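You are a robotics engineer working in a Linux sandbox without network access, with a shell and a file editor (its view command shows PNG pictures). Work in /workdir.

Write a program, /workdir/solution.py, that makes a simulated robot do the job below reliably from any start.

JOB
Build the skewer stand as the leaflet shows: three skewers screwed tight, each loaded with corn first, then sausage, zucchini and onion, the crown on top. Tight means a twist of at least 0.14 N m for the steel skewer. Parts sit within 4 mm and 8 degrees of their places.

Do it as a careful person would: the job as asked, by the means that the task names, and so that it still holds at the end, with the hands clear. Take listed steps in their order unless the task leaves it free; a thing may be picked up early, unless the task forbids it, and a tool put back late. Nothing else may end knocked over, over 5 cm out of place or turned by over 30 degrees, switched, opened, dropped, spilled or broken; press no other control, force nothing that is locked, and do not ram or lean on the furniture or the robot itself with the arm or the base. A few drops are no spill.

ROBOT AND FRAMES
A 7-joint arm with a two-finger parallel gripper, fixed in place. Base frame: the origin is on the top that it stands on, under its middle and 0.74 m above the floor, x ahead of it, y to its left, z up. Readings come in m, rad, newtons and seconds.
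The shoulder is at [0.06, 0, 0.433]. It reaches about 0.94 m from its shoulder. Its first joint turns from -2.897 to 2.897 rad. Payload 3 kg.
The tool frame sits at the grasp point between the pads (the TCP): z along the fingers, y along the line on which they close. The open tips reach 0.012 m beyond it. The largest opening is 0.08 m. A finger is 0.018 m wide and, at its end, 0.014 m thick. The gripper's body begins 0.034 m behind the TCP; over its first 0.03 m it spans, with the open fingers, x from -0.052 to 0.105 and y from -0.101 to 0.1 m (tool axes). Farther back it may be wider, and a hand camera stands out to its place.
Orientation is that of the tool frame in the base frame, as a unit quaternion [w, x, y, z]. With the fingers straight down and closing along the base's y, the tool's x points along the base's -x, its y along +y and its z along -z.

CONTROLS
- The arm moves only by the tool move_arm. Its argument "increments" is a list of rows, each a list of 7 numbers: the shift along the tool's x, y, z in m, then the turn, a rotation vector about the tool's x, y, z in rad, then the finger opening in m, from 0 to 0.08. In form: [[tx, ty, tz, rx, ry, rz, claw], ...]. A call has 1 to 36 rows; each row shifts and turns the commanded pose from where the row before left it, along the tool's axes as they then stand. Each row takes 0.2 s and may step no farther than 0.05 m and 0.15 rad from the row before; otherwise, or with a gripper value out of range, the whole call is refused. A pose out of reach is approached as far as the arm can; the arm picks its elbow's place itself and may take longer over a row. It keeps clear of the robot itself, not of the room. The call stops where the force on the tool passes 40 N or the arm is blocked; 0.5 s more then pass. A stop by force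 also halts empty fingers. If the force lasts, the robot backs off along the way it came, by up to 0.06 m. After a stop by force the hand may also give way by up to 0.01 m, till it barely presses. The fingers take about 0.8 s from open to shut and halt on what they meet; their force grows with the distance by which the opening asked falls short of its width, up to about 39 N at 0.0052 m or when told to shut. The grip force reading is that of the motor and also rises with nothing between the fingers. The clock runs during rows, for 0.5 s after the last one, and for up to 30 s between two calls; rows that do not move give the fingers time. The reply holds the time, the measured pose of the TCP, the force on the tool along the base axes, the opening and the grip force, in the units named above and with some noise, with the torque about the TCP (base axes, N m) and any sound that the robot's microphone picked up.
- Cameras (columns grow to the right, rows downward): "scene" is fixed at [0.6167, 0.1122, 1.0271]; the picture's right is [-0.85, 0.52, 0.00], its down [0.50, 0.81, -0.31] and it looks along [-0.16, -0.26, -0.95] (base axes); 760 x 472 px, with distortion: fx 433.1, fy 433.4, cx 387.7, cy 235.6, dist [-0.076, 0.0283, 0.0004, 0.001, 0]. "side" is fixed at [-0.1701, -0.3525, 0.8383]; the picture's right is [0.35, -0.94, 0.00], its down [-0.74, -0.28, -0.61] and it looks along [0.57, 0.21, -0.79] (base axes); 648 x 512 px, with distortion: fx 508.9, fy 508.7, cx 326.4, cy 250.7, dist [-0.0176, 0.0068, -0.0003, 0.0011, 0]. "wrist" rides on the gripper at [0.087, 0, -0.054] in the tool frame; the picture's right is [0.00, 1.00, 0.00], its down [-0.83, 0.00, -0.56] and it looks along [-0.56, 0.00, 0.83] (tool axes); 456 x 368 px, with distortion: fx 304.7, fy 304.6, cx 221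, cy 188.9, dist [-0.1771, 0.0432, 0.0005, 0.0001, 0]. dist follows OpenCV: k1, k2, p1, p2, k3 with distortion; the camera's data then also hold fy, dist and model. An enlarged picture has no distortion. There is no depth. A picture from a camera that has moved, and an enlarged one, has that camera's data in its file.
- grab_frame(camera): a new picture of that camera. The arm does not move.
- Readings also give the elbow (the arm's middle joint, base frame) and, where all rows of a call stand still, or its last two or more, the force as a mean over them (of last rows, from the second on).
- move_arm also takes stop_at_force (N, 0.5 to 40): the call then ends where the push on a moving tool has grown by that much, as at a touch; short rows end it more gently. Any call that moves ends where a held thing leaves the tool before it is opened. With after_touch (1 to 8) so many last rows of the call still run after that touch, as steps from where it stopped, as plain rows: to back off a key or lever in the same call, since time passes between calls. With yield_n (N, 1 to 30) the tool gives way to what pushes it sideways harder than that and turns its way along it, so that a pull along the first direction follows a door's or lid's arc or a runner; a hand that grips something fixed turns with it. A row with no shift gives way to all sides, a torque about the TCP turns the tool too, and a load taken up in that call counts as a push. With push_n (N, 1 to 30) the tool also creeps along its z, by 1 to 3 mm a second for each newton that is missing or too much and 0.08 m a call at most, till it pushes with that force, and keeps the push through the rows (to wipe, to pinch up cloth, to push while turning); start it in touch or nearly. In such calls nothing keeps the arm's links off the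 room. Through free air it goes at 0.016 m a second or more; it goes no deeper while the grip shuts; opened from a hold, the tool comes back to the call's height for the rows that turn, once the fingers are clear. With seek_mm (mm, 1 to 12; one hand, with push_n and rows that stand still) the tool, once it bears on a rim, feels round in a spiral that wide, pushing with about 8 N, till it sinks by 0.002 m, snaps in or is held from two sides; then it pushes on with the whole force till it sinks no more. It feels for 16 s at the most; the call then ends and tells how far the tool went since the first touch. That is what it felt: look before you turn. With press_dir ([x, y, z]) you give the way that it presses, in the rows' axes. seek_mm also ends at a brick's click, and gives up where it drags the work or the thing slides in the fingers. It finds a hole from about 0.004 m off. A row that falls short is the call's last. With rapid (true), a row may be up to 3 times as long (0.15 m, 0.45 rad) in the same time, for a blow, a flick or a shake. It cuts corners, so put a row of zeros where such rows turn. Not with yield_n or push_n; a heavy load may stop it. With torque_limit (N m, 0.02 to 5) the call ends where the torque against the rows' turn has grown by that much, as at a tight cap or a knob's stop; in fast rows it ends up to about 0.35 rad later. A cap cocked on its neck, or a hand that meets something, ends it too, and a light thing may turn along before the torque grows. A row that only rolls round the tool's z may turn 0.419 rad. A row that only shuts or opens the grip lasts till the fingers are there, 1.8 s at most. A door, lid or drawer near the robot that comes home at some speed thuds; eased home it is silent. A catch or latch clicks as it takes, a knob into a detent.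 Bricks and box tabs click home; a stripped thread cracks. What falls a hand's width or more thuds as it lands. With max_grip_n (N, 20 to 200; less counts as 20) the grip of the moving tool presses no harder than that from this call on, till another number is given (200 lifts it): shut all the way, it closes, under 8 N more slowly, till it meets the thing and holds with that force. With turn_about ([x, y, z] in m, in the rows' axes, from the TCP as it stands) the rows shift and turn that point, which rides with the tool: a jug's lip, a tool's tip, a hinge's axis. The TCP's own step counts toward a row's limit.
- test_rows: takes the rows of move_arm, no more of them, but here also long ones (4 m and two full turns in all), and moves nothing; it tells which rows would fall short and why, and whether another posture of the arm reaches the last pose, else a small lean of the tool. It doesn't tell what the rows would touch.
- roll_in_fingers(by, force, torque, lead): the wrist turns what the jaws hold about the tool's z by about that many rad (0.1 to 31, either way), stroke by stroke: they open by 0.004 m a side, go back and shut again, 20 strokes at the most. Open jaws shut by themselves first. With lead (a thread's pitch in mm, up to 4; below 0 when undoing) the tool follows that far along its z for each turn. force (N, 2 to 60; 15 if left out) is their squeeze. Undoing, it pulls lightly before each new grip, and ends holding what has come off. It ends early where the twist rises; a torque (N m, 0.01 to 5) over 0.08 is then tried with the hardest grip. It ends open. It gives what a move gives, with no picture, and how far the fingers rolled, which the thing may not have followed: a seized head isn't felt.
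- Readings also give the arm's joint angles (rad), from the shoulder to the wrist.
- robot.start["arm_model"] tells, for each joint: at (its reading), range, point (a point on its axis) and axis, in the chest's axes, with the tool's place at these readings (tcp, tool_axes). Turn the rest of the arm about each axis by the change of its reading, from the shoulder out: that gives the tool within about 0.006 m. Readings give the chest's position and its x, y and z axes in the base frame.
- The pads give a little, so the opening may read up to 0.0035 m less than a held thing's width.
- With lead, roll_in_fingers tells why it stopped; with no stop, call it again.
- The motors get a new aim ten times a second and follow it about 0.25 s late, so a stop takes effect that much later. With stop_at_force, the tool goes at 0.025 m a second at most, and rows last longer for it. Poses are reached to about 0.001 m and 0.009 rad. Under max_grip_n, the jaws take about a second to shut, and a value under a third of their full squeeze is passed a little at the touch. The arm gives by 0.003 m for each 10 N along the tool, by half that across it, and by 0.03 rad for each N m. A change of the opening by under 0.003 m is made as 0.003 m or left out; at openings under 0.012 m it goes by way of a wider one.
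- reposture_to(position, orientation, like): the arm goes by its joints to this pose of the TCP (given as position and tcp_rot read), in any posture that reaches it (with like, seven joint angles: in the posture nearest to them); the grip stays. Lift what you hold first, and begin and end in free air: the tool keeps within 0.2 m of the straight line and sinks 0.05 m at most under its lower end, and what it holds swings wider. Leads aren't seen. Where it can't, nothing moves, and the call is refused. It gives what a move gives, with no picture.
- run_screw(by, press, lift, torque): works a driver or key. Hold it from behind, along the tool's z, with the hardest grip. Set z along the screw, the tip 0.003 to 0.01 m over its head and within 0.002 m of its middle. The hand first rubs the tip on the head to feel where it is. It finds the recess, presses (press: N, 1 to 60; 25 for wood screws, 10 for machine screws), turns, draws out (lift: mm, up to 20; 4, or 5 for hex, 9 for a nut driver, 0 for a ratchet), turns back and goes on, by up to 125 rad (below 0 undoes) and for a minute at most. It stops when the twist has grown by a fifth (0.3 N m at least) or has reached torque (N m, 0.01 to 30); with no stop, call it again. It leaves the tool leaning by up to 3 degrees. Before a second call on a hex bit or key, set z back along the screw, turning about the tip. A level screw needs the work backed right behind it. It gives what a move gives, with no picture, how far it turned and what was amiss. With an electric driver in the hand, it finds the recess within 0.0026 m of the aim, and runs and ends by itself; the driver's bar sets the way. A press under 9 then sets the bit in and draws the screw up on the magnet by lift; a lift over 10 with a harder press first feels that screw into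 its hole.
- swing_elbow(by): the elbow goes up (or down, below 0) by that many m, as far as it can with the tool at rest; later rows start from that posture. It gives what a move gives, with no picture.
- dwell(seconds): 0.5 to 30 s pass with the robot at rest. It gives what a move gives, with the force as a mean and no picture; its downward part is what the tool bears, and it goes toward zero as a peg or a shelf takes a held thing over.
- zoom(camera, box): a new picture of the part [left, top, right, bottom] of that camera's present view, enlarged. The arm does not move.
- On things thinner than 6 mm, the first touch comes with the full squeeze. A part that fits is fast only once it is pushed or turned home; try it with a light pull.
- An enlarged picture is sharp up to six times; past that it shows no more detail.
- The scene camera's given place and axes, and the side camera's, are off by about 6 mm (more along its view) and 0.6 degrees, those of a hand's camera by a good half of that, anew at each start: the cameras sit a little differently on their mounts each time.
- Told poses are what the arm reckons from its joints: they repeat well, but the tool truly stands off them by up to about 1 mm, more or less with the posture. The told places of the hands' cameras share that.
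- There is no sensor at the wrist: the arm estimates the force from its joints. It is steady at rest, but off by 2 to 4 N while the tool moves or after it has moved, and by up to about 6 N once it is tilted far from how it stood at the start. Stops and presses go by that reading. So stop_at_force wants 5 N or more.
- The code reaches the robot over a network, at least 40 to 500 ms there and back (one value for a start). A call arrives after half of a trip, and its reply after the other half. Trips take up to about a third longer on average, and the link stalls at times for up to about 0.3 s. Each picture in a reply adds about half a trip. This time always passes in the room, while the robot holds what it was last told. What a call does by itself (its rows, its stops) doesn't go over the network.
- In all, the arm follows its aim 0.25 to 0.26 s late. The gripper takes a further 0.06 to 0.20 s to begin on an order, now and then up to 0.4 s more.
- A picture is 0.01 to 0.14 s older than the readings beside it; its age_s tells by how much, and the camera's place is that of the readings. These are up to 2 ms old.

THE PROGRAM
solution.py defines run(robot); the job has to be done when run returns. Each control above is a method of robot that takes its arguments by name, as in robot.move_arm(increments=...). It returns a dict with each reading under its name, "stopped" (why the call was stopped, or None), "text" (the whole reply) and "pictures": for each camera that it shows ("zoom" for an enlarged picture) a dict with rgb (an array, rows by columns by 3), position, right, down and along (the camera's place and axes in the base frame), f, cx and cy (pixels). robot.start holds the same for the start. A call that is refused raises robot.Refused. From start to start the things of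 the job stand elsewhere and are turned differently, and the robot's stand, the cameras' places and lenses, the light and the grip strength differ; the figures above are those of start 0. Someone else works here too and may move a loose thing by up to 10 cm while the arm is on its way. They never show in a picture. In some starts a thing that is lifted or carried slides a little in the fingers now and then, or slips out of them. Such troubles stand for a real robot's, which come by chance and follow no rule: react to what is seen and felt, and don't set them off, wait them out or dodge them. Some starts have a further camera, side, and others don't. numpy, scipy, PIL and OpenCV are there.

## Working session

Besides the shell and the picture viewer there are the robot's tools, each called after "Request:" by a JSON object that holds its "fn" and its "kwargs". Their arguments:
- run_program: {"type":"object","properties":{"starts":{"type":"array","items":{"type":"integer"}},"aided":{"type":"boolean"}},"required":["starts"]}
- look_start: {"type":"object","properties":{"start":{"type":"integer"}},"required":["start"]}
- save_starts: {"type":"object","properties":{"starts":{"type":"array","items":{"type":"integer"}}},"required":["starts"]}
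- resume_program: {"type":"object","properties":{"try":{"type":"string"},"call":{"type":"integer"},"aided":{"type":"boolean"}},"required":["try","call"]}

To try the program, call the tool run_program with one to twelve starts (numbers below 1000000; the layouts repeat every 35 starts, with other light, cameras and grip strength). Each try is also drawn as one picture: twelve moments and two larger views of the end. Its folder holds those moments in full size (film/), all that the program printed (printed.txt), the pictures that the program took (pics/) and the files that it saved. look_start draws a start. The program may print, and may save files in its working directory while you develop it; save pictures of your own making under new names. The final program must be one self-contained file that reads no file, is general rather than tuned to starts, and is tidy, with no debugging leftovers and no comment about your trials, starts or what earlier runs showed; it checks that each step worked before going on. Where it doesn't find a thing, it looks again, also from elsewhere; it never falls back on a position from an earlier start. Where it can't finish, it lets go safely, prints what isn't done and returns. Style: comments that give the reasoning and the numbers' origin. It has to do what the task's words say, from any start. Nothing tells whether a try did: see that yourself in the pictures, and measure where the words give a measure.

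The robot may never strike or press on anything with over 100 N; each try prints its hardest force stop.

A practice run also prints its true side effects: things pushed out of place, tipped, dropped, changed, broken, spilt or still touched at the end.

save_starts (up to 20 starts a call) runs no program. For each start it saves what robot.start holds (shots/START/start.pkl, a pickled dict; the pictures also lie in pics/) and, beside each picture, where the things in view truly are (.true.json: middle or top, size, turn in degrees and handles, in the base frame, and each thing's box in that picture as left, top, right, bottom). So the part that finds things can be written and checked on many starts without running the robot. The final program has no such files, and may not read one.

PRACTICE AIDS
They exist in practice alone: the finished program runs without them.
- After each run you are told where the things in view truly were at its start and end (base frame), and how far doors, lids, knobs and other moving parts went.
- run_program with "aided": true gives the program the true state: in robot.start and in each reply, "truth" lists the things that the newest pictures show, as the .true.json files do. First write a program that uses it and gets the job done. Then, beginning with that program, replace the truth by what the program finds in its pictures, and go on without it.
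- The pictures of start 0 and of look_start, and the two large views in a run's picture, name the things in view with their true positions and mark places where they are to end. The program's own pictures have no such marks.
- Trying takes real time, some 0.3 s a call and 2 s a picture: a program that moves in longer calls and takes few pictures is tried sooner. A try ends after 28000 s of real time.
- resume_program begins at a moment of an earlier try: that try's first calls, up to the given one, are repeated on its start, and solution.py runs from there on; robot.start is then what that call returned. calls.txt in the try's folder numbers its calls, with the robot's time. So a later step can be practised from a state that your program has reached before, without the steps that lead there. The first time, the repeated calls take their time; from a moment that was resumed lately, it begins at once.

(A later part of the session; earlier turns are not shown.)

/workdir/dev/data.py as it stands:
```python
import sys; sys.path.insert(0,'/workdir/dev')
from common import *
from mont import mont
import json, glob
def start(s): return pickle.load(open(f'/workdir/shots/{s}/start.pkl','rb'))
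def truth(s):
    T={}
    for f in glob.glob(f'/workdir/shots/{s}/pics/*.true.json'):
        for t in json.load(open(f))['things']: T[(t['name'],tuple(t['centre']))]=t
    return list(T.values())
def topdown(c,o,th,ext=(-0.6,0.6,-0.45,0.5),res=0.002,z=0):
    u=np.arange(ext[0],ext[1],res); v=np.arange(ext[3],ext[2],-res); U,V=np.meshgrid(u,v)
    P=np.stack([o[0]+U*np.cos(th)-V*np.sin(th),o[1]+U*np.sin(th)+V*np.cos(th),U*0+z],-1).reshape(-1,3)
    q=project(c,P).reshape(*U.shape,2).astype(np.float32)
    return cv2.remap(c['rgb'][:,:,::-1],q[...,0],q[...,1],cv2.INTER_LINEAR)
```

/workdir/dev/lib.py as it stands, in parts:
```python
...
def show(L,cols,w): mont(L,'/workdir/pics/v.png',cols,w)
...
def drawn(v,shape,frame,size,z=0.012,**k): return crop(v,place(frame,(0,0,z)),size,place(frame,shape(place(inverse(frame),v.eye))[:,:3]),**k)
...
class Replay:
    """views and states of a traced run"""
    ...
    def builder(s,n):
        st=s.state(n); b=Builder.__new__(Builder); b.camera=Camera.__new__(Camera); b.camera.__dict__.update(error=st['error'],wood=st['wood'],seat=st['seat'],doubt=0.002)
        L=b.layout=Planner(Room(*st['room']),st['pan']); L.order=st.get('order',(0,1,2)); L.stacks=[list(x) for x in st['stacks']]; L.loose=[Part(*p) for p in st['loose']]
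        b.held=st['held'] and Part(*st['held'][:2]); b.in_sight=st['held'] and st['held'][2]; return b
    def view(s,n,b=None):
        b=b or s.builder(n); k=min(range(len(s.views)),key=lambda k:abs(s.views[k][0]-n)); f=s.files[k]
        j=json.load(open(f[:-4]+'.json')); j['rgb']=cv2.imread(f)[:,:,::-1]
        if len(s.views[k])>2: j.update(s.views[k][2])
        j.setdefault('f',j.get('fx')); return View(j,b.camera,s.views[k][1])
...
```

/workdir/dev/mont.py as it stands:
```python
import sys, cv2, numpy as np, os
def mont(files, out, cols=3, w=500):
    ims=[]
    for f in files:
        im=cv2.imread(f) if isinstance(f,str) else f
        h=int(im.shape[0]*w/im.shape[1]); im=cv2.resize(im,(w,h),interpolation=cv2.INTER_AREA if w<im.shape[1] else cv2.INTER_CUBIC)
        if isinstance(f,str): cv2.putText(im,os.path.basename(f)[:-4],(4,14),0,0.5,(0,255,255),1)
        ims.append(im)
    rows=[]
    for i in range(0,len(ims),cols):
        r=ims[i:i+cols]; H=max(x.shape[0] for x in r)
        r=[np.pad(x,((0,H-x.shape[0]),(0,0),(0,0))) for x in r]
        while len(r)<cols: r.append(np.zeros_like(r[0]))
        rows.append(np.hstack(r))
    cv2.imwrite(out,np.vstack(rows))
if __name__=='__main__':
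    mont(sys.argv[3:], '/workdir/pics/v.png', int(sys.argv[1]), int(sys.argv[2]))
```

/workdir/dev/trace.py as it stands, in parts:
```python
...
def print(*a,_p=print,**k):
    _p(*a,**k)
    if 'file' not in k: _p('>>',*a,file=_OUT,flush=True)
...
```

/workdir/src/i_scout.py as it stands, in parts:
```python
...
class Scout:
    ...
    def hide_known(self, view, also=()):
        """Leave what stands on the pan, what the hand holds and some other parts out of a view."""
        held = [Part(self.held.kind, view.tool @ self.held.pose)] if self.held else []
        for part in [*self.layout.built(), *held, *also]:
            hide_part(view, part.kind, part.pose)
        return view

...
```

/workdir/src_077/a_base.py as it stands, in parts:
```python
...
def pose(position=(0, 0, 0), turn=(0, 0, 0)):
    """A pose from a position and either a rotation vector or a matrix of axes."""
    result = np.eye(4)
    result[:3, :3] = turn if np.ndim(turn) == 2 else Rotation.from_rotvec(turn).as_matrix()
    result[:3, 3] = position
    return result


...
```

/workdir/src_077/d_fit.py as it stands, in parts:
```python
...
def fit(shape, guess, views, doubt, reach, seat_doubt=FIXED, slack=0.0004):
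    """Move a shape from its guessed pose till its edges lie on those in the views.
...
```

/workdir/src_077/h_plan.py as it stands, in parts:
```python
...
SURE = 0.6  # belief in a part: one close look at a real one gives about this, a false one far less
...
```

Request:
{"fn": "run_program", "kwargs": {"starts": [193,194,195,196,197,198,199,200], "aided": true}}

```text
start 193: the program ran to its end; ended at 2742 s after 1009 calls; force stops 0; side effects: none; picture: runs/078_start193/film.png
truly, at the start (base frame, m): skewer pan middle [0.282, -0.305, 0.013], turned 176.0 degrees; corn wheel middle [0.414, -0.301, 0.023], turned -175.0 degrees; sausage slice middle [0.555, -0.575, 0.013], turned -146.0 degrees; zucchini slice middle [0.67, -0.339, 0.011], turned -65.0 degrees; onion slice middle [0.664, -0.234, 0.012], turned -12.0 degrees; corn wheel middle [0.335, -0.13, 0.014], turned -114.0 degrees; sausage slice middle [0.267, -0.445, 0.013], turned -26.0 degrees; zucchini slice middle [0.412, -0.115, 0.011], turned -5.0 degrees; onion slice middle [0.545, -0.47, 0.021], turned 134.0 degrees; corn wheel middle [0.592, -0.225, 0.023], turned -158.0 degrees; sausage slice middle [0.439, -0.237, 0.022], turned -174.0 degrees; zucchini slice middle [0.332, -0.454, 0.011], turned -174.0 degrees; onion slice middle [0.43, -0.446, 0.021], turned -49.0 degrees; skewer crown middle [0.122, -0.293, 0.017], turned 179.0 degrees; steel skewer middle [0.149, -0.449, 0.078], turned 176.0 degrees; steel skewer middle [0.076, -0.404, 0.078], turned -160.0 degrees
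truly, at the end (base frame, m): skewer pan middle [0.266, -0.288, 0.013], turned 173.0 degrees; corn wheel middle [0.414, -0.301, 0.023], turned -175.0 degrees; sausage slice middle [0.555, -0.575, 0.013], turned -146.0 degrees; zucchini slice middle [0.67, -0.339, 0.011], turned -65.0 degrees; onion slice middle [0.664, -0.234, 0.012], turned -12.0 degrees; corn wheel middle [0.335, -0.13, 0.014], turned -114.0 degrees; sausage slice middle [0.267, -0.445, 0.013], turned -26.0 degrees; zucchini slice middle [0.412, -0.115, 0.011], turned -5.0 degrees; onion slice middle [0.545, -0.47, 0.021], turned 134.0 degrees; corn wheel middle [0.592, -0.225, 0.023], turned -158.0 degrees; sausage slice middle [0.439, -0.237, 0.022], turned -174.0 degrees; zucchini slice middle [0.332, -0.454, 0.011], turned -174.0 degrees; onion slice middle [0.43, -0.446, 0.021], turned -49.0 degrees; skewer crown middle [0.122, -0.293, 0.017], turned 179.0 degrees; steel skewer middle [0.303, -0.284, 0.092], turned -5.0 degrees; steel skewer middle [0.231, -0.274, 0.092], turned -71.0 degrees
draw [-0.0211  0.0213  0.    ] 0.03
Try 1 to screw on skewer 1 failed: dropped on purpose
Try 1 to screw on skewer 2 failed: dropped on purpose
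fallen skewer past board -0.068 true-est [125.1  59.    0.2] tilt 0
Try 2 to screw on skewer 2 failed: stopped in row 15: the held thing left the tool; the commanded pose is now the measured one
fallen skewer past board 0.180 true-est [75.8 87.5 69.4] tilt 0
fallen skewer past board -0.024 true-est [-0.3  0.5 -1.4] tilt 0
Try 1 to screw on skewer 3 failed: dropped on purpose
fallen skewer past board -0.089 true-est [ 0.4  1.  -0.4] tilt 0
done

start 194: the program ran to its end; ended at 925 s after 374 calls; force stops 0; side effects: none; picture: runs/078_start194/film.png
truly, at the start (base frame, m): skewer pan middle [0.48, 0.046, 0.013], turned -134.0 degrees; corn wheel middle [0.482, 0.436, 0.014], turned -111.0 degrees; sausage slice middle [0.615, 0.351, 0.022], turned 74.0 degrees; zucchini slice middle [0.654, 0.302, 0.02], turned -118.0 degrees; onion slice middle [0.639, 0.178, 0.021], turned -176.0 degrees; corn wheel middle [0.516, 0.339, 0.02], turned -18.0 degrees; sausage slice middle [0.57, 0.259, 0.022], turned -132.0 degrees; zucchini slice middle [0.697, 0.387, 0.011], turned 59.0 degrees; onion slice middle [0.82, 0.122, 0.012], turned -113.0 degrees; corn wheel middle [0.762, 0.326, 0.014], turned -58.0 degrees; sausage slice middle [0.623, 0.081, 0.022], turned 120.0 degrees; zucchini slice middle [0.41, 0.334, 0.011], turned 1.0 degrees; onion slice middle [0.394, 0.157, 0.012], turned -142.0 degrees; skewer crown middle [0.223, 0.031, 0.017], turned -120.0 degrees; steel skewer middle [0.422, -0.096, 0.078], turned -152.0 degrees; steel skewer middle [0.351, -0.132, 0.078], turned -149.0 degrees
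truly, at the end (base frame, m): skewer pan middle [0.479, 0.047, 0.013], turned -135.0 degrees; corn wheel middle [0.482, 0.436, 0.014], turned -111.0 degrees; sausage slice middle [0.615, 0.351, 0.022], turned 74.0 degrees; zucchini slice middle [0.657, 0.31, 0.02], turned -123.0 degrees; onion slice middle [0.639, 0.178, 0.021], turned -176.0 degrees; corn wheel middle [0.516, 0.339, 0.02], turned -18.0 degrees; sausage slice middle [0.57, 0.259, 0.022], turned -132.0 degrees; zucchini slice middle [0.697, 0.387, 0.011], turned 59.0 degrees; onion slice middle [0.82, 0.122, 0.012], turned -113.0 degrees; corn wheel middle [0.763, 0.325, 0.014], turned -57.0 degrees; sausage slice middle [0.623, 0.081, 0.022], turned 120.0 degrees; zucchini slice middle [0.41, 0.334, 0.011], turned 1.0 degrees; onion slice middle [0.394, 0.157, 0.012], turned -142.0 degrees; skewer crown middle [0.223, 0.031, 0.017], turned -120.0 degrees; steel skewer middle [0.498, 0.079, 0.092], turned -105.0 degrees; steel skewer middle [0.447, 0.028, 0.092], turned -38.0 degrees
Try 1 to screw on skewer 1 failed: dropped on purpose
fallen skewer past board -0.039 true-est [-3.3 -6.4  0.5] tilt 98
fallen skewer past board 0.197 true-est [-0.  -0.1 -0.9] tilt 95
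Try 1 to screw on skewer 2 failed: dropped on purpose
fallen skewer past board -0.101 true-est [-166.3 -224.6    4.4] tilt 0
Try 2 to screw on skewer 2 failed: stopped in row 6: the held thing left the tool; the commanded pose is now the measured one
Try 1 to screw on skewer 3 failed: dropped on purpose
Try 2 to screw on skewer 3 failed: the skewer is not where it was
fallen skewer past board -0.042 true-est [-0.2 -0.4 -1.9] tilt 0
done

start 195: the program ran to its end; ended at 3315 s after 1273 calls; force stops 0; side effects: none; picture: runs/078_start195/film.png
truly, at the start (base frame, m): skewer pan middle [0.259, -0.301, 0.013], turned 176.0 degrees; corn wheel middle [0.578, -0.539, 0.014], turned -153.0 degrees; sausage slice middle [0.511, -0.021, 0.013], turned -25.0 degrees; zucchini slice middle [0.668, -0.264, 0.011], turned -122.0 degrees; onion slice middle [0.653, -0.455, 0.012], turned -50.0 degrees; corn wheel middle [0.608, -0.08, 0.014], turned -99.0 degrees; sausage slice middle [0.667, -0.166, 0.013], turned 5.0 degrees; zucchini slice middle [0.327, -0.101, 0.011], turned -44.0 degrees; onion slice middle [0.426, -0.297, 0.021], turned -96.0 degrees; corn wheel middle [0.426, -0.38, 0.023], turned -166.0 degrees; sausage slice middle [0.254, -0.138, 0.013], turned 161.0 degrees; zucchini slice middle [0.424, -0.047, 0.011], turned 68.0 degrees; onion slice middle [0.52, -0.232, 0.021], turned -159.0 degrees; skewer crown middle [0.065, -0.23, 0.017], turned -169.0 degrees; steel skewer middle [0.114, -0.368, 0.078], turned 176.0 degrees; steel skewer middle [0.066, -0.38, 0.078], turned -176.0 degrees
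truly, at the end (base frame, m): skewer pan middle [0.259, -0.301, 0.013], turned 176.0 degrees; corn wheel middle [0.578, -0.539, 0.014], turned -153.0 degrees; sausage slice middle [0.511, -0.021, 0.013], turned -25.0 degrees; zucchini slice middle [0.668, -0.264, 0.011], turned -122.0 degrees; onion slice middle [0.653, -0.455, 0.012], turned -50.0 degrees; corn wheel middle [0.608, -0.08, 0.014], turned -99.0 degrees; sausage slice middle [0.667, -0.166, 0.013], turned 5.0 degrees; zucchini slice middle [0.327, -0.101, 0.011], turned -44.0 degrees; onion slice middle [0.426, -0.297, 0.021], turned -96.0 degrees; corn wheel middle [0.426, -0.38, 0.023], turned -166.0 degrees; sausage slice middle [0.254, -0.138, 0.013], turned 161.0 degrees; zucchini slice middle [0.424, -0.047, 0.011], turned 68.0 degrees; onion slice middle [0.52, -0.232, 0.021], turned -159.0 degrees; skewer crown middle [0.065, -0.23, 0.017], turned -169.0 degrees; steel skewer middle [0.513, -0.362, 0.087], turned -59.0 degrees; steel skewer middle [0.223, -0.289, 0.092], turned -63.0 degrees
Try 1 to screw on skewer 1 failed: dropped on purpose
Try 1 to screw on skewer 2 failed: dropped on purpose
fallen skewer past board -0.048 true-est [ 114. -163.   81.] tilt 0
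Try 2 to screw on skewer 2 failed: stopped in row 6: the held thing left the tool; the commanded pose is now the measured one
fallen skewer past board 0.190 true-est [-102.8 -479.1   77.8] tilt 0
fallen skewer past board 0.209 true-est [ -73.8 -366.    76. ] tilt 0
Try 1 to screw on skewer 3 failed: no skewer is to be seen
Try 2 to screw on skewer 3 failed: no skewer is to be seen
Try 3 to screw on skewer 3 failed: no skewer is to be seen
Try 4 to screw on skewer 3 failed: no skewer is to be seen
FAILED screw on skewer 3

start 196: the program ran to its end; ended at 1084 s after 432 calls; force stops 0; side effects: none; picture: runs/078_start196/film.png
truly, at the start (base frame, m): skewer pan middle [0.315, -0.322, 0.013], turned -176.0 degrees; corn wheel middle [0.545, -0.309, 0.023], turned -85.0 degrees; sausage slice middle [0.39, -0.461, 0.013], turned -17.0 degrees; zucchini slice middle [0.476, -0.358, 0.02], turned -23.0 degrees; onion slice middle [0.722, -0.372, 0.012], turned -56.0 degrees; corn wheel middle [0.597, -0.222, 0.023], turned 107.0 degrees; sausage slice middle [0.471, -0.431, 0.022], turned 169.0 degrees; zucchini slice middle [0.279, -0.133, 0.011], turned -68.0 degrees; onion slice middle [0.611, -0.486, 0.019], turned -63.0 degrees; corn wheel middle [0.466, -0.258, 0.023], turned 161.0 degrees; sausage slice middle [0.72, -0.503, 0.013], turned -27.0 degrees; zucchini slice middle [0.493, -0.124, 0.011], turned 32.0 degrees; onion slice middle [0.717, -0.28, 0.012], turned 36.0 degrees; skewer crown middle [0.11, -0.305, 0.017], turned 146.0 degrees; steel skewer middle [0.251, -0.461, 0.078], turned 175.0 degrees; steel skewer middle [0.186, -0.421, 0.078], turned 146.0 degrees
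truly, at the end (base frame, m): skewer pan middle [0.314, -0.322, 0.013], turned -177.0 degrees; corn wheel middle [0.545, -0.309, 0.023], turned -85.0 degrees; sausage slice middle [0.39, -0.461, 0.013], turned -17.0 degrees; zucchini slice middle [0.476, -0.358, 0.02], turned -24.0 degrees; onion slice middle [0.722, -0.372, 0.012], turned -56.0 degrees; corn wheel middle [0.597, -0.222, 0.023], turned 107.0 degrees; sausage slice middle [0.471, -0.431, 0.022], turned 169.0 degrees; zucchini slice middle [0.279, -0.133, 0.011], turned -68.0 degrees; onion slice middle [0.611, -0.486, 0.019], turned -63.0 degrees; corn wheel middle [0.466, -0.258, 0.023], turned 161.0 degrees; sausage slice middle [0.72, -0.503, 0.013], turned -27.0 degrees; zucchini slice middle [0.493, -0.124, 0.011], turned 32.0 degrees; onion slice middle [0.717, -0.28, 0.012], turned 36.0 degrees; skewer crown middle [0.11, -0.305, 0.017], turned 146.0 degrees; steel skewer middle [0.317, -0.376, 0.092], turned 156.0 degrees; steel skewer middle [0.277, -0.315, 0.092], turned 8.0 degrees
Try 1 to screw on skewer 1 failed: dropped on purpose
fallen skewer past board -0.045 true-est [ 0.2  0.1 -0.4] tilt 0
Try 1 to screw on skewer 2 failed: dropped on purpose
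fallen skewer past board -0.072 true-est [ 75.5 198.7  71.6] tilt 0
Try 2 to screw on skewer 2 failed: there is no way to grip the fallen skewer
fallen skewer past board -0.072 true-est [-207.2  -87.3   87.3] tilt 0
Try 1 to screw on skewer 3 failed: there is no way to grip the fallen skewer
fallen skewer past board -0.022 true-est [-215.1  -87.7   85.8] tilt 0
Try 2 to screw on skewer 3 failed: there is no way to grip the fallen skewer
fallen skewer past board -0.071 true-est [-208.6  -87.9   87.2] tilt 0
Try 3 to screw on skewer 3 failed: there is no way to grip the fallen skewer
fallen skewer past board -0.072 true-est [-208.   -87.8   87. ] tilt 0
Try 4 to screw on skewer 3 failed: there is no way to grip the fallen skewer
FAILED screw on skewer 3

start 197: the program ran to its end; ended at 1783 s after 695 calls; force stops 0; side effects: none; picture: runs/078_start197/film.png
truly, at the start (base frame, m): skewer pan middle [0.439, 0.007, 0.013], turned -130.0 degrees; corn wheel middle [0.478, 0.404, 0.014], turned -122.0 degrees; sausage slice middle [0.694, 0.21, 0.022], turned 169.0 degrees; zucchini slice middle [0.401, 0.254, 0.011], turned 136.0 degrees; onion slice middle [0.614, 0.398, 0.012], turned 101.0 degrees; corn wheel middle [0.725, 0.281, 0.014], turned 176.0 degrees; sausage slice middle [0.707, 0.055, 0.022], turned -175.0 degrees; zucchini slice middle [0.601, -0.041, 0.011], turned 72.0 degrees; onion slice middle [0.8, 0.213, 0.012], turned -116.0 degrees; corn wheel middle [0.322, 0.171, 0.014], turned -138.0 degrees; sausage slice middle [0.59, 0.283, 0.022], turned -170.0 degrees; zucchini slice middle [0.671, 0.108, 0.02], turned -34.0 degrees; onion slice middle [0.801, 0.093, 0.017], turned 59.0 degrees; skewer crown middle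 [0.299, -0.091, 0.017], turned -153.0 degrees; steel skewer middle [0.463, -0.164, 0.078], turned -151.0 degrees; steel skewer middle [0.371, -0.219, 0.078], turned -162.0 degrees
truly, at the end (base frame, m): skewer pan middle [0.439, 0.007, 0.013], turned -130.0 degrees; corn wheel middle [0.478, 0.404, 0.014], turned -122.0 degrees; sausage slice middle [0.694, 0.21, 0.022], turned 169.0 degrees; zucchini slice middle [0.401, 0.254, 0.011], turned 136.0 degrees; onion slice middle [0.614, 0.398, 0.012], turned 101.0 degrees; corn wheel middle [0.725, 0.281, 0.014], turned 176.0 degrees; sausage slice middle [0.707, 0.055, 0.022], turned -175.0 degrees; zucchini slice middle [0.601, -0.041, 0.011], turned 72.0 degrees; onion slice middle [0.8, 0.213, 0.012], turned -116.0 degrees; corn wheel middle [0.322, 0.171, 0.014], turned -138.0 degrees; sausage slice middle [0.59, 0.283, 0.022], turned -170.0 degrees; zucchini slice middle [0.671, 0.108, 0.02], turned -34.0 degrees; onion slice middle [0.801, 0.093, 0.017], turned 59.0 degrees; skewer crown middle [0.299, -0.091, 0.017], turned -153.0 degrees; steel skewer middle [0.572, 0.228, 0.087], turned -164.0 degrees; steel skewer middle [0.408, -0.015, 0.092], turned -40.0 degrees
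Try 1 to screw on skewer 1 failed: dropped on purpose
fallen skewer past board -0.084 true-est [ 0.   0.1 -0.3] tilt 0
Try 1 to screw on skewer 2 failed: dropped on purpose
fallen skewer past board -0.074 true-est [-102.1 -141.    68.4] tilt 0
Try 1 to screw on skewer 3 failed: dropped on purpose
Try 2 to screw on skewer 3 failed: the skewer is not where it was
Try 3 to screw on skewer 3 failed: the skewer is not where it was
Try 4 to screw on skewer 3 failed: the skewer is not where it was
FAILED screw on skewer 3

start 198: the program ran to its end; ended at 2292 s after 825 calls; force stops 0; side effects: none; picture: runs/078_start198/film.png
truly, at the start (base frame, m): skewer pan middle [0.27, -0.331, 0.013], turned 176.0 degrees; corn wheel middle [0.577, -0.319, 0.023], turned 67.0 degrees; sausage slice middle [0.508, -0.091, 0.013], turned -159.0 degrees; zucchini slice middle [0.355, -0.122, 0.011], turned -177.0 degrees; onion slice middle [0.435, -0.383, 0.021], turned -88.0 degrees; corn wheel middle [0.23, -0.135, 0.014], turned 140.0 degrees; sausage slice middle [0.448, -0.232, 0.022], turned 28.0 degrees; zucchini slice middle [0.594, -0.403, 0.02], turned 133.0 degrees; onion slice middle [0.503, -0.396, 0.021], turned -89.0 degrees; corn wheel middle [0.666, -0.231, 0.014], turned 152.0 degrees; sausage slice middle [0.677, -0.496, 0.013], turned -161.0 degrees; zucchini slice middle [0.427, -0.09, 0.011], turned 19.0 degrees; onion slice middle [0.569, -0.536, 0.012], turned 75.0 degrees; skewer crown middle [0.098, -0.21, 0.017], turned -155.0 degrees; steel skewer middle [0.118, -0.377, 0.078], turned -142.0 degrees; steel skewer middle [0.064, -0.368, 0.078], turned 163.0 degrees
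truly, at the end (base frame, m): skewer pan middle [0.27, -0.306, 0.013], turned 177.0 degrees; corn wheel middle [0.577, -0.319, 0.023], turned 67.0 degrees; sausage slice middle [0.508, -0.091, 0.013], turned -159.0 degrees; zucchini slice middle [0.355, -0.122, 0.011], turned -177.0 degrees; onion slice middle [0.435, -0.383, 0.021], turned -88.0 degrees; corn wheel middle [0.23, -0.135, 0.014], turned 140.0 degrees; sausage slice middle [0.448, -0.232, 0.022], turned 28.0 degrees; zucchini slice middle [0.594, -0.403, 0.02], turned 133.0 degrees; onion slice middle [0.503, -0.396, 0.021], turned -89.0 degrees; corn wheel middle [0.666, -0.232, 0.014], turned 151.0 degrees; sausage slice middle [0.677, -0.496, 0.013], turned -161.0 degrees; zucchini slice middle [0.427, -0.09, 0.011], turned 19.0 degrees; onion slice middle [0.569, -0.536, 0.012], turned 75.0 degrees; skewer crown middle [0.098, -0.21, 0.017], turned -155.0 degrees; steel skewer middle [0.266, -0.359, 0.092], turned 24.0 degrees; steel skewer middle [0.234, -0.294, 0.092], turned -120.0 degrees
draw [0.   0.03 0.  ] 0.03
Try 1 to screw on skewer 1 failed: dropped on purpose
fallen skewer past board -0.037 true-est [-12.1   0.1   3.6] tilt 98
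fallen skewer past board 0.176 true-est [-0.6  1.   0. ] tilt 95
Try 1 to screw on skewer 2 failed: dropped on purpose
Try 1 to screw on skewer 3 failed: no skewer is to be seen
Try 2 to screw on skewer 3 failed: the skewer is not where it was
Try 3 to screw on skewer 3 failed: no skewer is to be seen
fallen skewer past board -0.080 true-est [-267.4  -54.6    2.8] tilt 0
Try 4 to screw on skewer 3 failed: dropped on purpose
FAILED screw on skewer 3

start 199: the program ran to its end; ended at 844 s after 351 calls; force stops 0; side effects: none; picture: runs/078_start199/film.png
truly, at the start (base frame, m): skewer pan middle [0.28, -0.213, 0.013], turned 180.0 degrees; corn wheel middle [0.625, -0.124, 0.02], turned 151.0 degrees; sausage slice middle [0.624, -0.233, 0.018], turned -166.0 degrees; zucchini slice middle [0.396, 0.021, 0.011], turned 100.0 degrees; onion slice middle [0.568, -0.482, 0.012], turned 111.0 degrees; corn wheel middle [0.545, -0.157, 0.023], turned -119.0 degrees; sausage slice middle [0.455, -0.212, 0.022], turned -31.0 degrees; zucchini slice middle [0.547, 0.078, 0.011], turned 139.0 degrees; onion slice middle [0.243, -0.353, 0.012], turned 17.0 degrees; corn wheel middle [0.309, -0.047, 0.014], turned 153.0 degrees; sausage slice middle [0.488, 0.007, 0.013], turned -50.0 degrees; zucchini slice middle [0.669, -0.338, 0.011], turned 22.0 degrees; onion slice middle [0.371, -0.355, 0.012], turned -178.0 degrees; skewer crown middle [0.103, -0.162, 0.017], turned -180.0 degrees; steel skewer middle [0.17, -0.347, 0.078], turned 143.0 degrees; steel skewer middle [0.161, -0.249, 0.078], turned 173.0 degrees
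truly, at the end (base frame, m): skewer pan middle [0.28, -0.213, 0.013], turned -180.0 degrees; corn wheel middle [0.625, -0.124, 0.02], turned 152.0 degrees; sausage slice middle [0.692, -0.246, 0.013], turned -174.0 degrees; zucchini slice middle [0.396, 0.021, 0.011], turned 100.0 degrees; onion slice middle [0.568, -0.482, 0.012], turned 111.0 degrees; corn wheel middle [0.545, -0.157, 0.023], turned -119.0 degrees; sausage slice middle [0.454, -0.212, 0.022], turned -31.0 degrees; zucchini slice middle [0.547, 0.078, 0.011], turned 139.0 degrees; onion slice middle [0.243, -0.353, 0.012], turned 17.0 degrees; corn wheel middle [0.309, -0.047, 0.014], turned 153.0 degrees; sausage slice middle [0.488, 0.007, 0.013], turned -50.0 degrees; zucchini slice middle [0.669, -0.338, 0.011], turned 22.0 degrees; onion slice middle [0.371, -0.355, 0.012], turned -178.0 degrees; skewer crown middle [0.103, -0.162, 0.017], turned -180.0 degrees; steel skewer middle [0.244, -0.204, 0.092], turned -170.0 degrees; steel skewer middle [0.281, -0.267, 0.092], turned 21.0 degrees
Try 1 to screw on skewer 1 failed: dropped on purpose
fallen skewer past board -0.079 true-est [-0.3  0.1 -0.6] tilt 0
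Try 1 to screw on skewer 2 failed: dropped on purpose
fallen skewer past board -0.098 true-est [  8.2 250.9  70.8] tilt 0
fallen skewer past board 0.161 true-est [ 143.3 -135.2   68.3] tilt 0
Try 1 to screw on skewer 3 failed: dropped on purpose
fallen skewer past board -0.039 true-est [-294.7  -16.4    4.4] tilt 0
done

start 200: the program ran to its end; ended at 1033 s after 431 calls; force stops 0; side effects: none; picture: runs/078_start200/film.png
truly, at the start (base frame, m): skewer pan middle [0.277, 0.306, 0.013], turned -95.0 degrees; corn wheel middle [0.111, 0.573, 0.014], turned 106.0 degrees; sausage slice middle [0.418, 0.715, 0.013], turned 159.0 degrees; zucchini slice middle [0.586, 0.602, 0.011], turned 143.0 degrees; onion slice middle [0.505, 0.707, 0.012], turned -83.0 degrees; corn wheel middle [0.225, 0.555, 0.023], turned -50.0 degrees; sausage slice middle [0.271, 0.741, 0.013], turned 156.0 degrees; zucchini slice middle [0.099, 0.364, 0.011], turned 145.0 degrees; onion slice middle [0.447, 0.602, 0.021], turned -4.0 degrees; corn wheel middle [0.225, 0.482, 0.023], turned -10.0 degrees; sausage slice middle [0.211, 0.651, 0.022], turned -163.0 degrees; zucchini slice middle [0.298, 0.48, 0.02], turned 7.0 degrees; onion slice middle [0.408, 0.48, 0.021], turned 54.0 degrees; skewer crown middle [0.319, 0.126, 0.017], turned -54.0 degrees; steel skewer middle [0.457, 0.277, 0.078], turned -93.0 degrees; steel skewer middle [0.423, 0.103, 0.078], turned -88.0 degrees
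truly, at the end (base frame, m): skewer pan middle [0.277, 0.306, 0.013], turned -96.0 degrees; corn wheel middle [0.111, 0.573, 0.014], turned 106.0 degrees; sausage slice middle [0.418, 0.715, 0.013], turned 159.0 degrees; zucchini slice middle [0.586, 0.602, 0.011], turned 143.0 degrees; onion slice middle [0.505, 0.707, 0.012], turned -83.0 degrees; corn wheel middle [0.225, 0.555, 0.023], turned -50.0 degrees; sausage slice middle [0.271, 0.741, 0.013], turned 156.0 degrees; zucchini slice middle [0.099, 0.364, 0.011], turned 145.0 degrees; onion slice middle [0.447, 0.602, 0.021], turned -4.0 degrees; corn wheel middle [0.225, 0.482, 0.023], turned -10.0 degrees; sausage slice middle [0.211, 0.651, 0.022], turned -163.0 degrees; zucchini slice middle [0.298, 0.48, 0.02], turned 7.0 degrees; onion slice middle [0.408, 0.48, 0.021], turned 54.0 degrees; skewer crown middle [0.319, 0.126, 0.017], turned -54.0 degrees; steel skewer middle [0.33, 0.3, 0.092], turned 26.0 degrees; steel skewer middle [0.263, 0.271, 0.092], turned -13.0 degrees
Try 1 to screw on skewer 1 failed: dropped on purpose
fallen skewer past board -0.105 true-est [-9.7 -3.   6. ] tilt 95
Try 1 to screw on skewer 2 failed: dropped on purpose
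fallen skewer past board -0.054 true-est [-0.4  0.4  1.8] tilt 0
Try 1 to screw on skewer 3 failed: dropped on purpose
fallen skewer past board -0.066 true-est [ -21.6 -296.9    3.2] tilt 0
done
```

```bash
cd /workdir; for s in 195 197; do echo == $s; grep -v "sink off\|held o\|elbow\|twist" runs/078_start$s/trace.txt | cut -c1-190 | head -70; done
```

```text
== 195
60/94 surveyed; seat [ 2.3  0.7 -0. ] pan [ 0.2581 -0.3131] true-est [0.2 0.4 0. ] tilt 0 {'skewer': [1.0, 1.0, 1.0], 'corn': [1.0, 1.0, 1.0], 'sausage': [1.0, 1.0, 1.0], 'zucchini': [1.0, 1
60/94 SCREW_ON 0
65/104   locate 2 skewer True [ 0.114 -0.369  0.   ] tilt 0 true-est [0.2 0.6 0. ] tilt 0
71/115   !  heard: thud z 0.3011 F [-0.3, 0.5, 0.5]
>> Try 1 to screw on skewer 1 failed: dropped on purpose
82/141   examine skewer [ 0.527 -0.375  0.014] None
89/157   examine skewer [ 0.41  -0.417  0.014] None
95/179   examine skewer [ 0.404 -0.351  0.014] None
104/200   examine skewer [ 0.477 -0.412  0.014] None
110/216   examine skewer [ 0.411 -0.265  0.014] None
119/236   examine skewer [ 0.434 -0.225  0.014] None
126/256   examine skewer [ 0.488 -0.321  0.014] None
140/294   examine skewer [ 0.262 -0.224  0.014] None
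153/323   examine skewer [ 0.553 -0.395  0.014] None
159/341   examine skewer [ 0.499 -0.359  0.014] None
165/357   examine skewer [ 0.598 -0.155  0.014] None
175/386   examine skewer [ 0.597 -0.417  0.014] None
184/412   examine skewer [ 0.515 -0.306  0.014] None
190/429   examine skewer [ 0.452 -0.15   0.014] None
205/462   examine skewer [ 0.07  -0.551  0.014] None
215/484   follow_pan [-0.2 -0.1] -0.01 deg true-est [0.4 0.5 0. ] tilt 0
215/484 SCREW_ON 0
220/492   locate 2 skewer True [ 0.065 -0.381  0.   ] tilt 0 true-est [0.6 0.5 0. ] tilt 0
232/509   ! stopped in row 7: touch z 0.161 F [1.3, 1.1, 2.2]
236/514   ! stopped in row 9: touch z 0.161 F [0.5, 1.5, 0.0]
243/522   ! stopped in row 13: touch z 0.153 F [-2.6, -0.4, 3.7]
258/603   skewer [(0.092, -63.0, 0)]
258/603 SCREW_ON 1
263/610   locate 2 skewer True [ 0.001 -0.361  0.   ] tilt 0 true-est [222.   72.3  14. ] tilt 0
269/621   !  heard: thud z 0.3016 F [0.6, 1.1, 2.4]
>> Try 1 to screw on skewer 2 failed: dropped on purpose
278/638   examine skewer [ 0.451 -0.194  0.014] (array([ 0.476, -0.186,  0.003]), 'tilt 88', 'true-est [ 114. -163.   81.] tilt 0')
>> fallen skewer past board -0.048 true-est [ 114. -163.   81.] tilt 0
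281/656   pick up gap 20 lean 0.10 later 1.50
282/657   ! stopped in row 5: touch z 0.0155 F [-1.6, 1.3, 3.7]
286/662 SET_DOWN
301/706   examine skewer [0.599 0.04  0.009] None
310/735   examine skewer [ 0.454 -0.415  0.014] None
317/750   examine skewer [ 0.505 -0.415  0.014] None
326/778   examine skewer [ 0.507 -0.365  0.014] None
332/792   examine skewer [ 0.411 -0.266  0.014] None
341/816   examine skewer [ 0.262 -0.223  0.014] None
351/838   examine skewer [ 0.539 -0.378  0.014] None
358/857   examine skewer [ 0.413 -0.417  0.014] None
365/878   examine skewer [ 0.602 -0.177  0.014] None
373/898   examine skewer [ 0.433 -0.224  0.014] None
380/917   examine skewer [ 0.49  -0.32   0.014] None
386/940   examine skewer [ 0.406 -0.326  0.014] None
393/962   examine skewer [ 0.457 -0.158  0.014] None
402/984   examine skewer [ 0.072 -0.508  0.014] None
415/1026   examine skewer [ 0.443 -0.34   0.014] None
428/1060   examine skewer [ 0.601 -0.413  0.014] None
436/1075   examine skewer [ 0.185 -0.07   0.014] None
445/1104   examine skewer [ 0.415 -0.148  0.014] None
455/1127   examine skewer [ 0.07  -0.559  0.014] None
465/1148   follow_pan [0.1 0.5] -0.51 deg true-est [ 0.2 -0.1  0. ] tilt 0
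465/1148 SCREW_ON 1
471/1157   locate 2 skewer True [0.599 0.041 0.   ] tilt 0 true-est [ -86.1 -403.5    9. ] tilt 0
477/1165   ! stopped in row 6: the held thing left the tool heard: thud z 0.3309 F [-1.9, 0.0, 2.9]
>> Try 2 to screw on skewer 2 failed: stopped in row 6: the held thing left the tool; the commanded pose is now the measured one
487/1185   examine skewer [0.601 0.055 0.014] (array([0.598, 0.042, 0.019]), 'tilt 97', 'true-est [-102.8 -479.1   77.8] tilt 0')
>> fallen skewer past board 0.190 true-est [-102.8 -479.1   77.8] tilt 0
490/1202   pick up gap 13 lean 0.35 later 0.35
491/1204   ! stopped in row 5: touch z 0.0154 F [0.4, 2.2, 1.9]
495/1209 SET_DOWN
499/1230   ! stopped in row 24: touch z 0.0187 F [0.5, 1.4, 0.2]
510/1259   examine skewer [0.608 0.065 0.014] (array([0.611, 0.078, 0.019]), 'tilt 96', 'true-est [ -73.8 -366.    76. ] tilt 0')
>> fallen skewer past board 0.209 true-est [ -73.8 -366.    76. ] tilt 0
513/1280   pick up gap 15 lean 0.63 later 1.05
514/1281   ! stopped in row 5: touch z 0.0176 F [-1.6, 4.2, 0.1]
== 197
57/82 surveyed; seat [-0.9  1.3  3.3] pan [ 0.4477 -0.0004] true-est [ 0.2 -0.1  0. ] tilt 0 {'skewer': [1.0, 1.0, 1.0], 'corn': [1.0, 1.0, 1.0], 'sausage': [1.0, 1.0, 1.0], 'zucchini': [1.0
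57/82 SCREW_ON 0
62/93   locate 2 skewer True [ 0.463 -0.165  0.   ] tilt 0 true-est [0.1 0.8 0. ] tilt 0
>> Try 1 to screw on skewer 1 failed: dropped on purpose
80/125   examine skewer [0.635 0.188 0.014] (array([0.632, 0.188, 0.009]), 'tilt 0', 'true-est [ 0.   0.1 -0.3] tilt 0')
>> fallen skewer past board -0.084 true-est [ 0.   0.1 -0.3] tilt 0
83/141   pick up gap 30 lean 0.15 later 0.15
86/144 SET_DOWN
90/156   ! stopped in row 21: touch z 0.133 F [1.0, -0.8, 0.5]
100/181   examine skewer [0.361 0.361 0.009] None
106/199   examine skewer [0.442 0.073 0.014] None
114/210   follow_pan [0.1 0. ] -0.01 deg true-est [ 0.1 -0.2 -0. ] tilt 0
114/210 SCREW_ON 0
119/217   locate 2 skewer True [ 0.371 -0.219  0.   ] tilt 0 true-est [0.3 0.1 0. ] tilt 0
131/235   ! stopped in row 14: touch z 0.1525 F [-1.1, -0.6, -3.6]
146/314   skewer [(0.092, -41.0, 0)]
146/314 SCREW_ON 1
151/321   locate 2 skewer True [ 0.309 -0.276  0.   ] tilt 0 true-est [ 99.2 261.8  14. ] tilt 0
157/331   !  heard: thud z 0.3002 F [0.6, -0.2, -0.3]
>> Try 1 to screw on skewer 2 failed: dropped on purpose
166/352   examine skewer [0.554 0.171 0.014] (array([0.566, 0.181, 0.019]), 'tilt 86', 'true-est [-102.1 -141.    68.4] tilt 0')
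>> fallen skewer past board -0.074 true-est [-102.1 -141.    68.4] tilt 0
169/373   pick up gap 30 lean 0.14 later 1.65
170/374   ! stopped in row 6: touch z 0.0225 F [0.7, -0.1, 0.4]
174/380 SET_DOWN
178/399   ! stopped in row 27: touch z 0.0723 F [-0.6, -1.4, -0.2]
188/419   examine skewer [0.3   0.27  0.009] None
196/445   examine skewer [0.377 0.009 0.014] None
203/465   examine skewer [0.377 0.057 0.014] None
211/476   follow_pan [0.3 0. ] -0.13 deg true-est [ 0.1 -0.4  0. ] tilt 0
211/476 SCREW_ON 1
216/482   locate 2 skewer True [0.3  0.27 0.  ] tilt 0 true-est [60.3 90.7  0. ] tilt 0
228/499   ! stopped in row 12: touch z 0.1533 F [-0.2, -0.5, -0.6]
239/583   skewer []
239/583 SCREW_ON 2
244/590   locate 2 skewer True [0.36 0.36 0.  ] tilt 0 true-est [0.3 0.9 0. ] tilt 0
250/599   !  heard: thud z 0.2993 F [1.1, -0.4, 0.0]
>> Try 1 to screw on skewer 3 failed: dropped on purpose
260/620   examine skewer [0.572 0.224 0.014] None
269/649   examine skewer [0.501 0.209 0.014] None
282/679   examine skewer [ 0.375 -0.023  0.014] None
288/693   examine skewer [0.423 0.025 0.014] None
294/712   examine skewer [0.375 0.055 0.014] None
317/782   examine skewer [0.787 0.13  0.014] None
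326/807   examine skewer [0.604 0.174 0.014] None
342/860   examine skewer [0.529 0.127 0.014] None
352/875   follow_pan [ 0.  -0.2] 0.51 deg true-est [ 0.  -0.5 -0. ] tilt 0
352/875 SCREW_ON 2
366/905   examine skewer [ 0.374 -0.018  0.014] None
373/925   examine skewer [0.377 0.057 0.014] None
382/957   examine skewer [0.534 0.052 0.014] None
393/986   examine skewer [0.574 0.227 0.014] None
402/1009   examine skewer [0.603 0.176 0.014] None
425/1071   examine skewer [0.504 0.212 0.014] None
433/1091   examine skewer [0.47  0.174 0.014] None
443/1115   examine skewer [0.609 0.309 0.014] None
>> Try 2 to screw on skewer 3 failed: the skewer is not where it was
456/1136   follow_pan [0.1 0.1] -0.03 deg true-est [-0.1 -0.6 -0. ] tilt 0
456/1136 SCREW_ON 2
469/1168   examine skewer [0.558 0.183 0.014] None
479/1196   examine skewer [0.575 0.213 0.014] None
486/1215   examine skewer [0.605 0.171 0.014] None
498/1242   examine skewer [ 0.376 -0.018  0.014] None
504/1258   examine skewer [0.376 0.057 0.014] None
510/1271   examine skewer [0.421 0.027 0.014] None
522/1312   examine skewer [0.535 0.055 0.014] None
533/1344   examine skewer [0.504 0.21  0.014] None
540/1364   examine skewer [0.789 0.132 0.014] None
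549/1388   examine skewer [0.755 0.091 0.014] None
558/1417   examine skewer [0.579 0.075 0.014] None
```

```bash
cd /workdir && cat src/d_fit.py | sed -n 1,191p
```

```text
# ----------------------------------------------------------------------------------- fitting outlines

# A shape is a function of the eye's place (in the shape's axes) that lists the edges in sight, each
# point as its place, the edge's direction and its contrast. Walking along an edge, its inside is on
# the left. The contrast says how the three tones change from the inside out; ANY takes any change.
ANY, BRIGHTER, DARKER, WARMER, COOLER = (0, 0, 0), (1, 0, 0), (-1, 0, 0), (0, 1, 0), (0, -1, 0)
TONE_AXES = np.array([[1 / 3, 1 / 3, 1 / 3], [1, 0, -1], [1, -2, 1]])
CLEAR_EDGE = 0.12  # change over two pixels; grain alone stays under half of it
FIXED = np.zeros(6)  # no doubt in a pose
Fit = namedtuple("Fit", "pose support count")  # support is the share of the counted points that fit


def edge(points, along, contrast):
    return np.hstack([points, *(np.broadcast_to(one, np.shape(points)) for one in (along, contrast))])


def straight_edge(start, end, contrast, step):
    return edge(line(start, end, step), np.subtract(end, start), contrast)


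def round_edge(radius, height, contrast, count, centre=(0, 0, 0), keep=None):
    """A level circle; keep picks its points by their outward directions and places."""
    outward, points = circle(1, 0, count), circle(radius, height, count, centre)
    edges = edge(points, np.cross(UP, outward), contrast)
    return edges if keep is None else edges[keep(outward, points)]


def facing(eye, low, high):
    """Picks the points of a circle by the cosine between their outward direction and the eye."""
    def keep(outward, points):
        cosine = dot(outward, unit(eye - points))[:, 0]
        return (cosine >= low) & (cosine <= high)
    return keep


class Probe:
    """Strength of a picture's edges across each point of a shape, up to reach from it."""

    def __init__(self, view, shape, frame, reach):
        body, along, contrast = np.hsplit(shape(place(inverse(frame), view.eye)), 3)
        points = place(frame, body)
        pixels = view.pixels(points)
        tangent = unit(view.pixels(place(frame, body + 1e-4 * along)) - pixels)
        normal = tangent[:, ::-1] * [-1, 1]
        self.scale = np.median(np.linalg.norm(points - view.eye, axis=1)) / view.focal[0]  # m a pixel
        self.half = int(np.clip(reach / self.scale, 3, 45))

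        # Three strips side by side across each point, averaged against the grain.
        across = np.arange(-self.half - 1, self.half + 2)[None, :, None] * normal[:, None]
        strips = [view.read(pixels[:, None] + across + side * tangent[:, None]) for side in (-1.5, 0, 1.5)]
        rgb, seen = np.mean([colours for colours, _ in strips], 0), strips[1][1]
        slope = (rgb[:, 2:] - rgb[:, :-2]) / (rgb.mean(1, keepdims=True) + 8) @ TONE_AXES.T
        strength = np.where(contrast.any(1)[:, None], (slope * contrast[:, None]).sum(2),
                            np.linalg.norm(slope * [1, 0.7, 0.5], axis=2))
        in_view = seen[:, self.half - 1:self.half + 4].all(1)
        self.strength = (strength * (seen[:, 2:] & seen[:, :-2]))[in_view]

        # How far each point moves across its edge, in pixels, as the shape's pose (six numbers) and
        # the camera's seat (six more) change.
        nudges = [pose(step[:3], step[3:]) for step in np.eye(6) * 1e-5]
        moved = [view.pixels(place(frame @ nudge, body)) for nudge in nudges]
        moved += [view.pixels(points, view.camera.error @ nudge) for nudge in nudges]
        self.gain = ((np.array(moved) - pixels) * normal).sum(2).T[in_view] / 1e-5

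    def score(self, changes, blur):
        """For each change of those twelve numbers, how much edge lies within blur of the moved points."""
        width = max(blur / self.scale, 0.5)
        near = cv2.dilate(self.strength.clip(0, 2.5 * CLEAR_EDGE), np.ones((1, 1 + 2 * int(width / 2))))
        near = cv2.GaussianBlur(near, (2 * int(width) + 3, 1), width / 2 + 0.3)
        near[:, [0, -1]] = 0
        index = np.round(changes @ self.gain.T).astype(int).clip(-self.half, self.half) + self.half
        return near[np.arange(len(near)), index].sum(1)

    def peaks(self):
        """Where the best edge lies for each point (m, outward), and how clear it is (0 to 1)."""
        offset, rows = np.arange(-self.half, self.half + 1), np.arange(len(self.strength))
        index = (self.strength * np.exp(-0.5 * (offset / self.half) ** 2))[:, 1:-1].argmax(1) + 1
        before, peak, after = (self.strength[rows, index + k] for k in (-1, 0, 1))
        vertex = 0.5 * (after - before) / np.maximum(2 * peak - before - after, 1e-6)  # of their parabola
        clear = (peak > CLEAR_EDGE / 2) & (peak >= before) & (peak >= after)
        return (offset[index] + vertex.clip(-0.5, 0.5)) * self.scale, clear * ramp(peak, 0, CLEAR_EDGE)

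    def hits(self, slack):
        """For each point, whether a clear edge lies on it."""
        offset, clear = self.peaks()
        return (clear > 0.5) & (abs(offset) < max(2 * slack, 1.2 * self.scale))


def fit(shape, guess, views, doubt, reach, seat_doubt=FIXED, slack=0.0004):
    """Move a shape from its guessed pose till its edges lie on those in the views.

    doubt holds the spreads of the guess (shifts, then turns, in the shape's axes; 0 holds one fast)
    and reach how far its edges may be off. With seat_doubt the camera's seat is corrected too. slack
    is how far a real edge may lie from the ideal one: about a pixel, seen from near.
    """
    camera, seat = views[0].camera, views[0].camera.error
    spread, change = np.r_[doubt, seat_doubt], np.zeros(12)

    def frame():
        return guess @ pose(change[:3], change[3:6])

    def probes(within):
        camera.error = seat @ pose(change[6:9], change[9:])
        found = (Probe(view, shape, frame(), within) for view in views)
        return [probe for probe in found if len(probe.gain) >= 8]

    # Textures hold many false edges, so random guesses of the whole outline come first, ever closer
    # round the best so far.
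    random = np.random.default_rng(0)
    for share in (1, 0.5, 0.25):
        guesses = random.normal(size=(1500, 12)) * spread * share
        guesses[0] = 0
        scores = (probe.score(guesses, reach * share / 5) for probe in probes(reach * share))
        change += guesses[sum(scores, np.zeros(len(guesses))).argmax()]

    # Then least squares, ever stricter with stray edges. Errors along an outline are not independent:
    # a view counts as a dozen points, however many were read.
    for share in (4, 3, 2, 1.5, 1, 1):
        normal, right = np.eye(12), -change / np.maximum(spread, 1e-12)
        for probe in probes(2 * slack * share):
            offset, clear = probe.peaks()
            limit = max(slack, probe.scale / 2)
            weight = clear / (1 + (offset / (limit * share)) ** 2) ** 2 * 12 / len(offset) / limit ** 2
            gain = probe.gain * probe.scale * spread
            normal, right = normal + gain.T * weight @ gain, right + gain.T * weight @ offset
        change += np.linalg.solve(normal, right) * spread

    hits = [hit for probe in probes(2 * slack) for hit in probe.hits(slack)]
    return Fit(frame(), np.mean(hits) if hits else 0.0, len(hits))


def likelier(near, wide):
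    """A wide search always finds a few more edges in the background, so it has to win clearly."""
    return wide if wide.support > near.support + 0.2 else near


def drum_edges(eye, radius, low, high, waist=None):
    """The outline of an upright cylinder, which may bulge to a waist, and the rim of its top."""
    waist = waist or radius
    spread = np.arccos(min(waist / np.linalg.norm(eye[:2]), 1))
    right, left = (waist * level(heading(eye) + side * spread) for side in (1, -1))
    lower, upper = ((low + share * (high - low)) * UP for share in (0.25, 0.75))
    return np.vstack([round_edge(radius, high, ANY, 36),
                      round_edge(radius, low, ANY, 36, keep=facing(eye, 0.15, 1)),
                      straight_edge(right + lower, right + upper, ANY, 0.004),
                      straight_edge(left + upper, left + lower, ANY, 0.004)])


def slice_shape(food, eye):
    return np.vstack([round_edge(HOLE_RADIUS, food.height, BRIGHTER, 30),
                      drum_edges(eye, food.face, 0.0, food.height, food.radius)])


def skewer_shape(_eye):
    """Only the top of the foot shows well: its side and the rod mirror the table."""
    return round_edge(FOOT_RADIUS, FOOT_HEIGHT, ANY, 48)


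def crown_shape(eye):
    """The knob, and the rings but for where their arms join them."""
    edges = [drum_edges(eye, KNOB_RADIUS, 0.012, KNOB_TOP)]
    for ring in circle(STUD_CIRCLE, 0, 3):
        edges += [round_edge(HOLE_RADIUS, RING_HEIGHT, ANY, 16, ring),
                  round_edge(RING_RADIUS, RING_HEIGHT, ANY, 24, ring, facing(np.zeros(3), -1, 0.7))]
    return np.vstack(edges)


def pan_shape(eye):
    """The dark pan's outline against the table: far rim, near bottom, and the handle."""
    contrast = np.add(BRIGHTER, 0.5 * np.array(WARMER))

    def beside_handle(low, high):
        return lambda outward, points: facing(eye, low, high)(outward, points) & (outward[:, 0] < 0.95)

    edges = [round_edge(PAN_RADIUS, PAN_HEIGHT, contrast, 120, keep=beside_handle(-1, 0)),
             round_edge(PAN_RADIUS, 0.0, contrast, 120, keep=beside_handle(0.1, 1))]
    # Only the handle's short sides tell the pan's heading, so they are read the most densely.
    for start, end, step in (((0.087, -HANDLE_SIDE), (HANDLE_END - 0.003, -HANDLE_SIDE), 0.001),
                             ((HANDLE_END - 0.003, HANDLE_SIDE), (0.087, HANDLE_SIDE), 0.001),
                             ((HANDLE_END, -0.016), (HANDLE_END, 0.016), 0.004)):
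        along = np.subtract(end, start)
        side_in_sight = (eye[:2] - start) @ [along[1], -along[0]] > 0
        height = HANDLE_UNDERSIDE if side_in_sight else HANDLE_TOP
        edges.append(straight_edge((*start, height), (*end, height), contrast, step))
    return np.vstack(edges)


SHAPES = {"skewer": skewer_shape, "crown": crown_shape,
          **{kind: partial(slice_shape, food) for kind, food in FOODS.items()}}
```

```bash
cd /workdir/dev && cat > t160.py <<'EOF'
from lib import *
ims=[]
for run,ns,true in (('078_start195',[(82,[0.527,-0.375]),(159,[0.499,-0.359]),(326,[0.507,-0.365])],[0.513,-0.362]),('078_start197',[(260,[0.572,0.224]),(393,[0.574,0.227]),(479,[0.575,0.213])],[0.572,0.228])):
    R=Replay(run)
    for n,m in ns:
        ks=[v[0] for v in R.views if v[0]<=n][-3:]; b=R.builder(n); V=[b.hide_known(R.view(k,b),[p for p in b.layout.loose if p.belief>=SURE]) for k in ks]
        f=fit(skewer_shape,pose((*m,0.008)),V,(0.007,0.007,0.008,0,0,0),0.02)
        g=fit(skewer_shape,pose((*true,0.009)),V,(0.002,0.002,0.001,0,0,0),0.005)
        print(run,n,'%.2f %d'%(f.support,f.count),f.pose[:3,3].round(4),'| from true %.2f %d'%(g.support,g.count),g.pose[:3,3].round(4))
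        if n in (82,326,260,393): ims+=[drawn(v,skewer_shape,f.pose,0.12,n=260) for v in V]
show(ims,6,260)
EOF
python3 t160.py
```

```text
078_start195 82 0.58 144 [ 0.5121 -0.3626  0.0083] | from true 0.58 144 [ 0.5122 -0.3625  0.0087]
078_start195 159 0.60 144 [ 0.5123 -0.3621  0.0094] | from true 0.61 144 [ 0.5123 -0.3622  0.0093]
078_start195 326 0.58 144 [ 0.5124 -0.3622  0.0093] | from true 0.60 144 [ 0.5124 -0.3622  0.0092]
078_start197 260 0.58 144 [0.5726 0.2278 0.0097] | from true 0.54 144 [0.5725 0.2279 0.0096]
078_start197 393 0.62 144 [0.5725 0.2282 0.0097] | from true 0.64 144 [0.5724 0.2282 0.0094]
078_start197 479 0.61 144 [0.5723 0.2279 0.0086] | from true 0.57 144 [0.5727 0.2283 0.0097]
```

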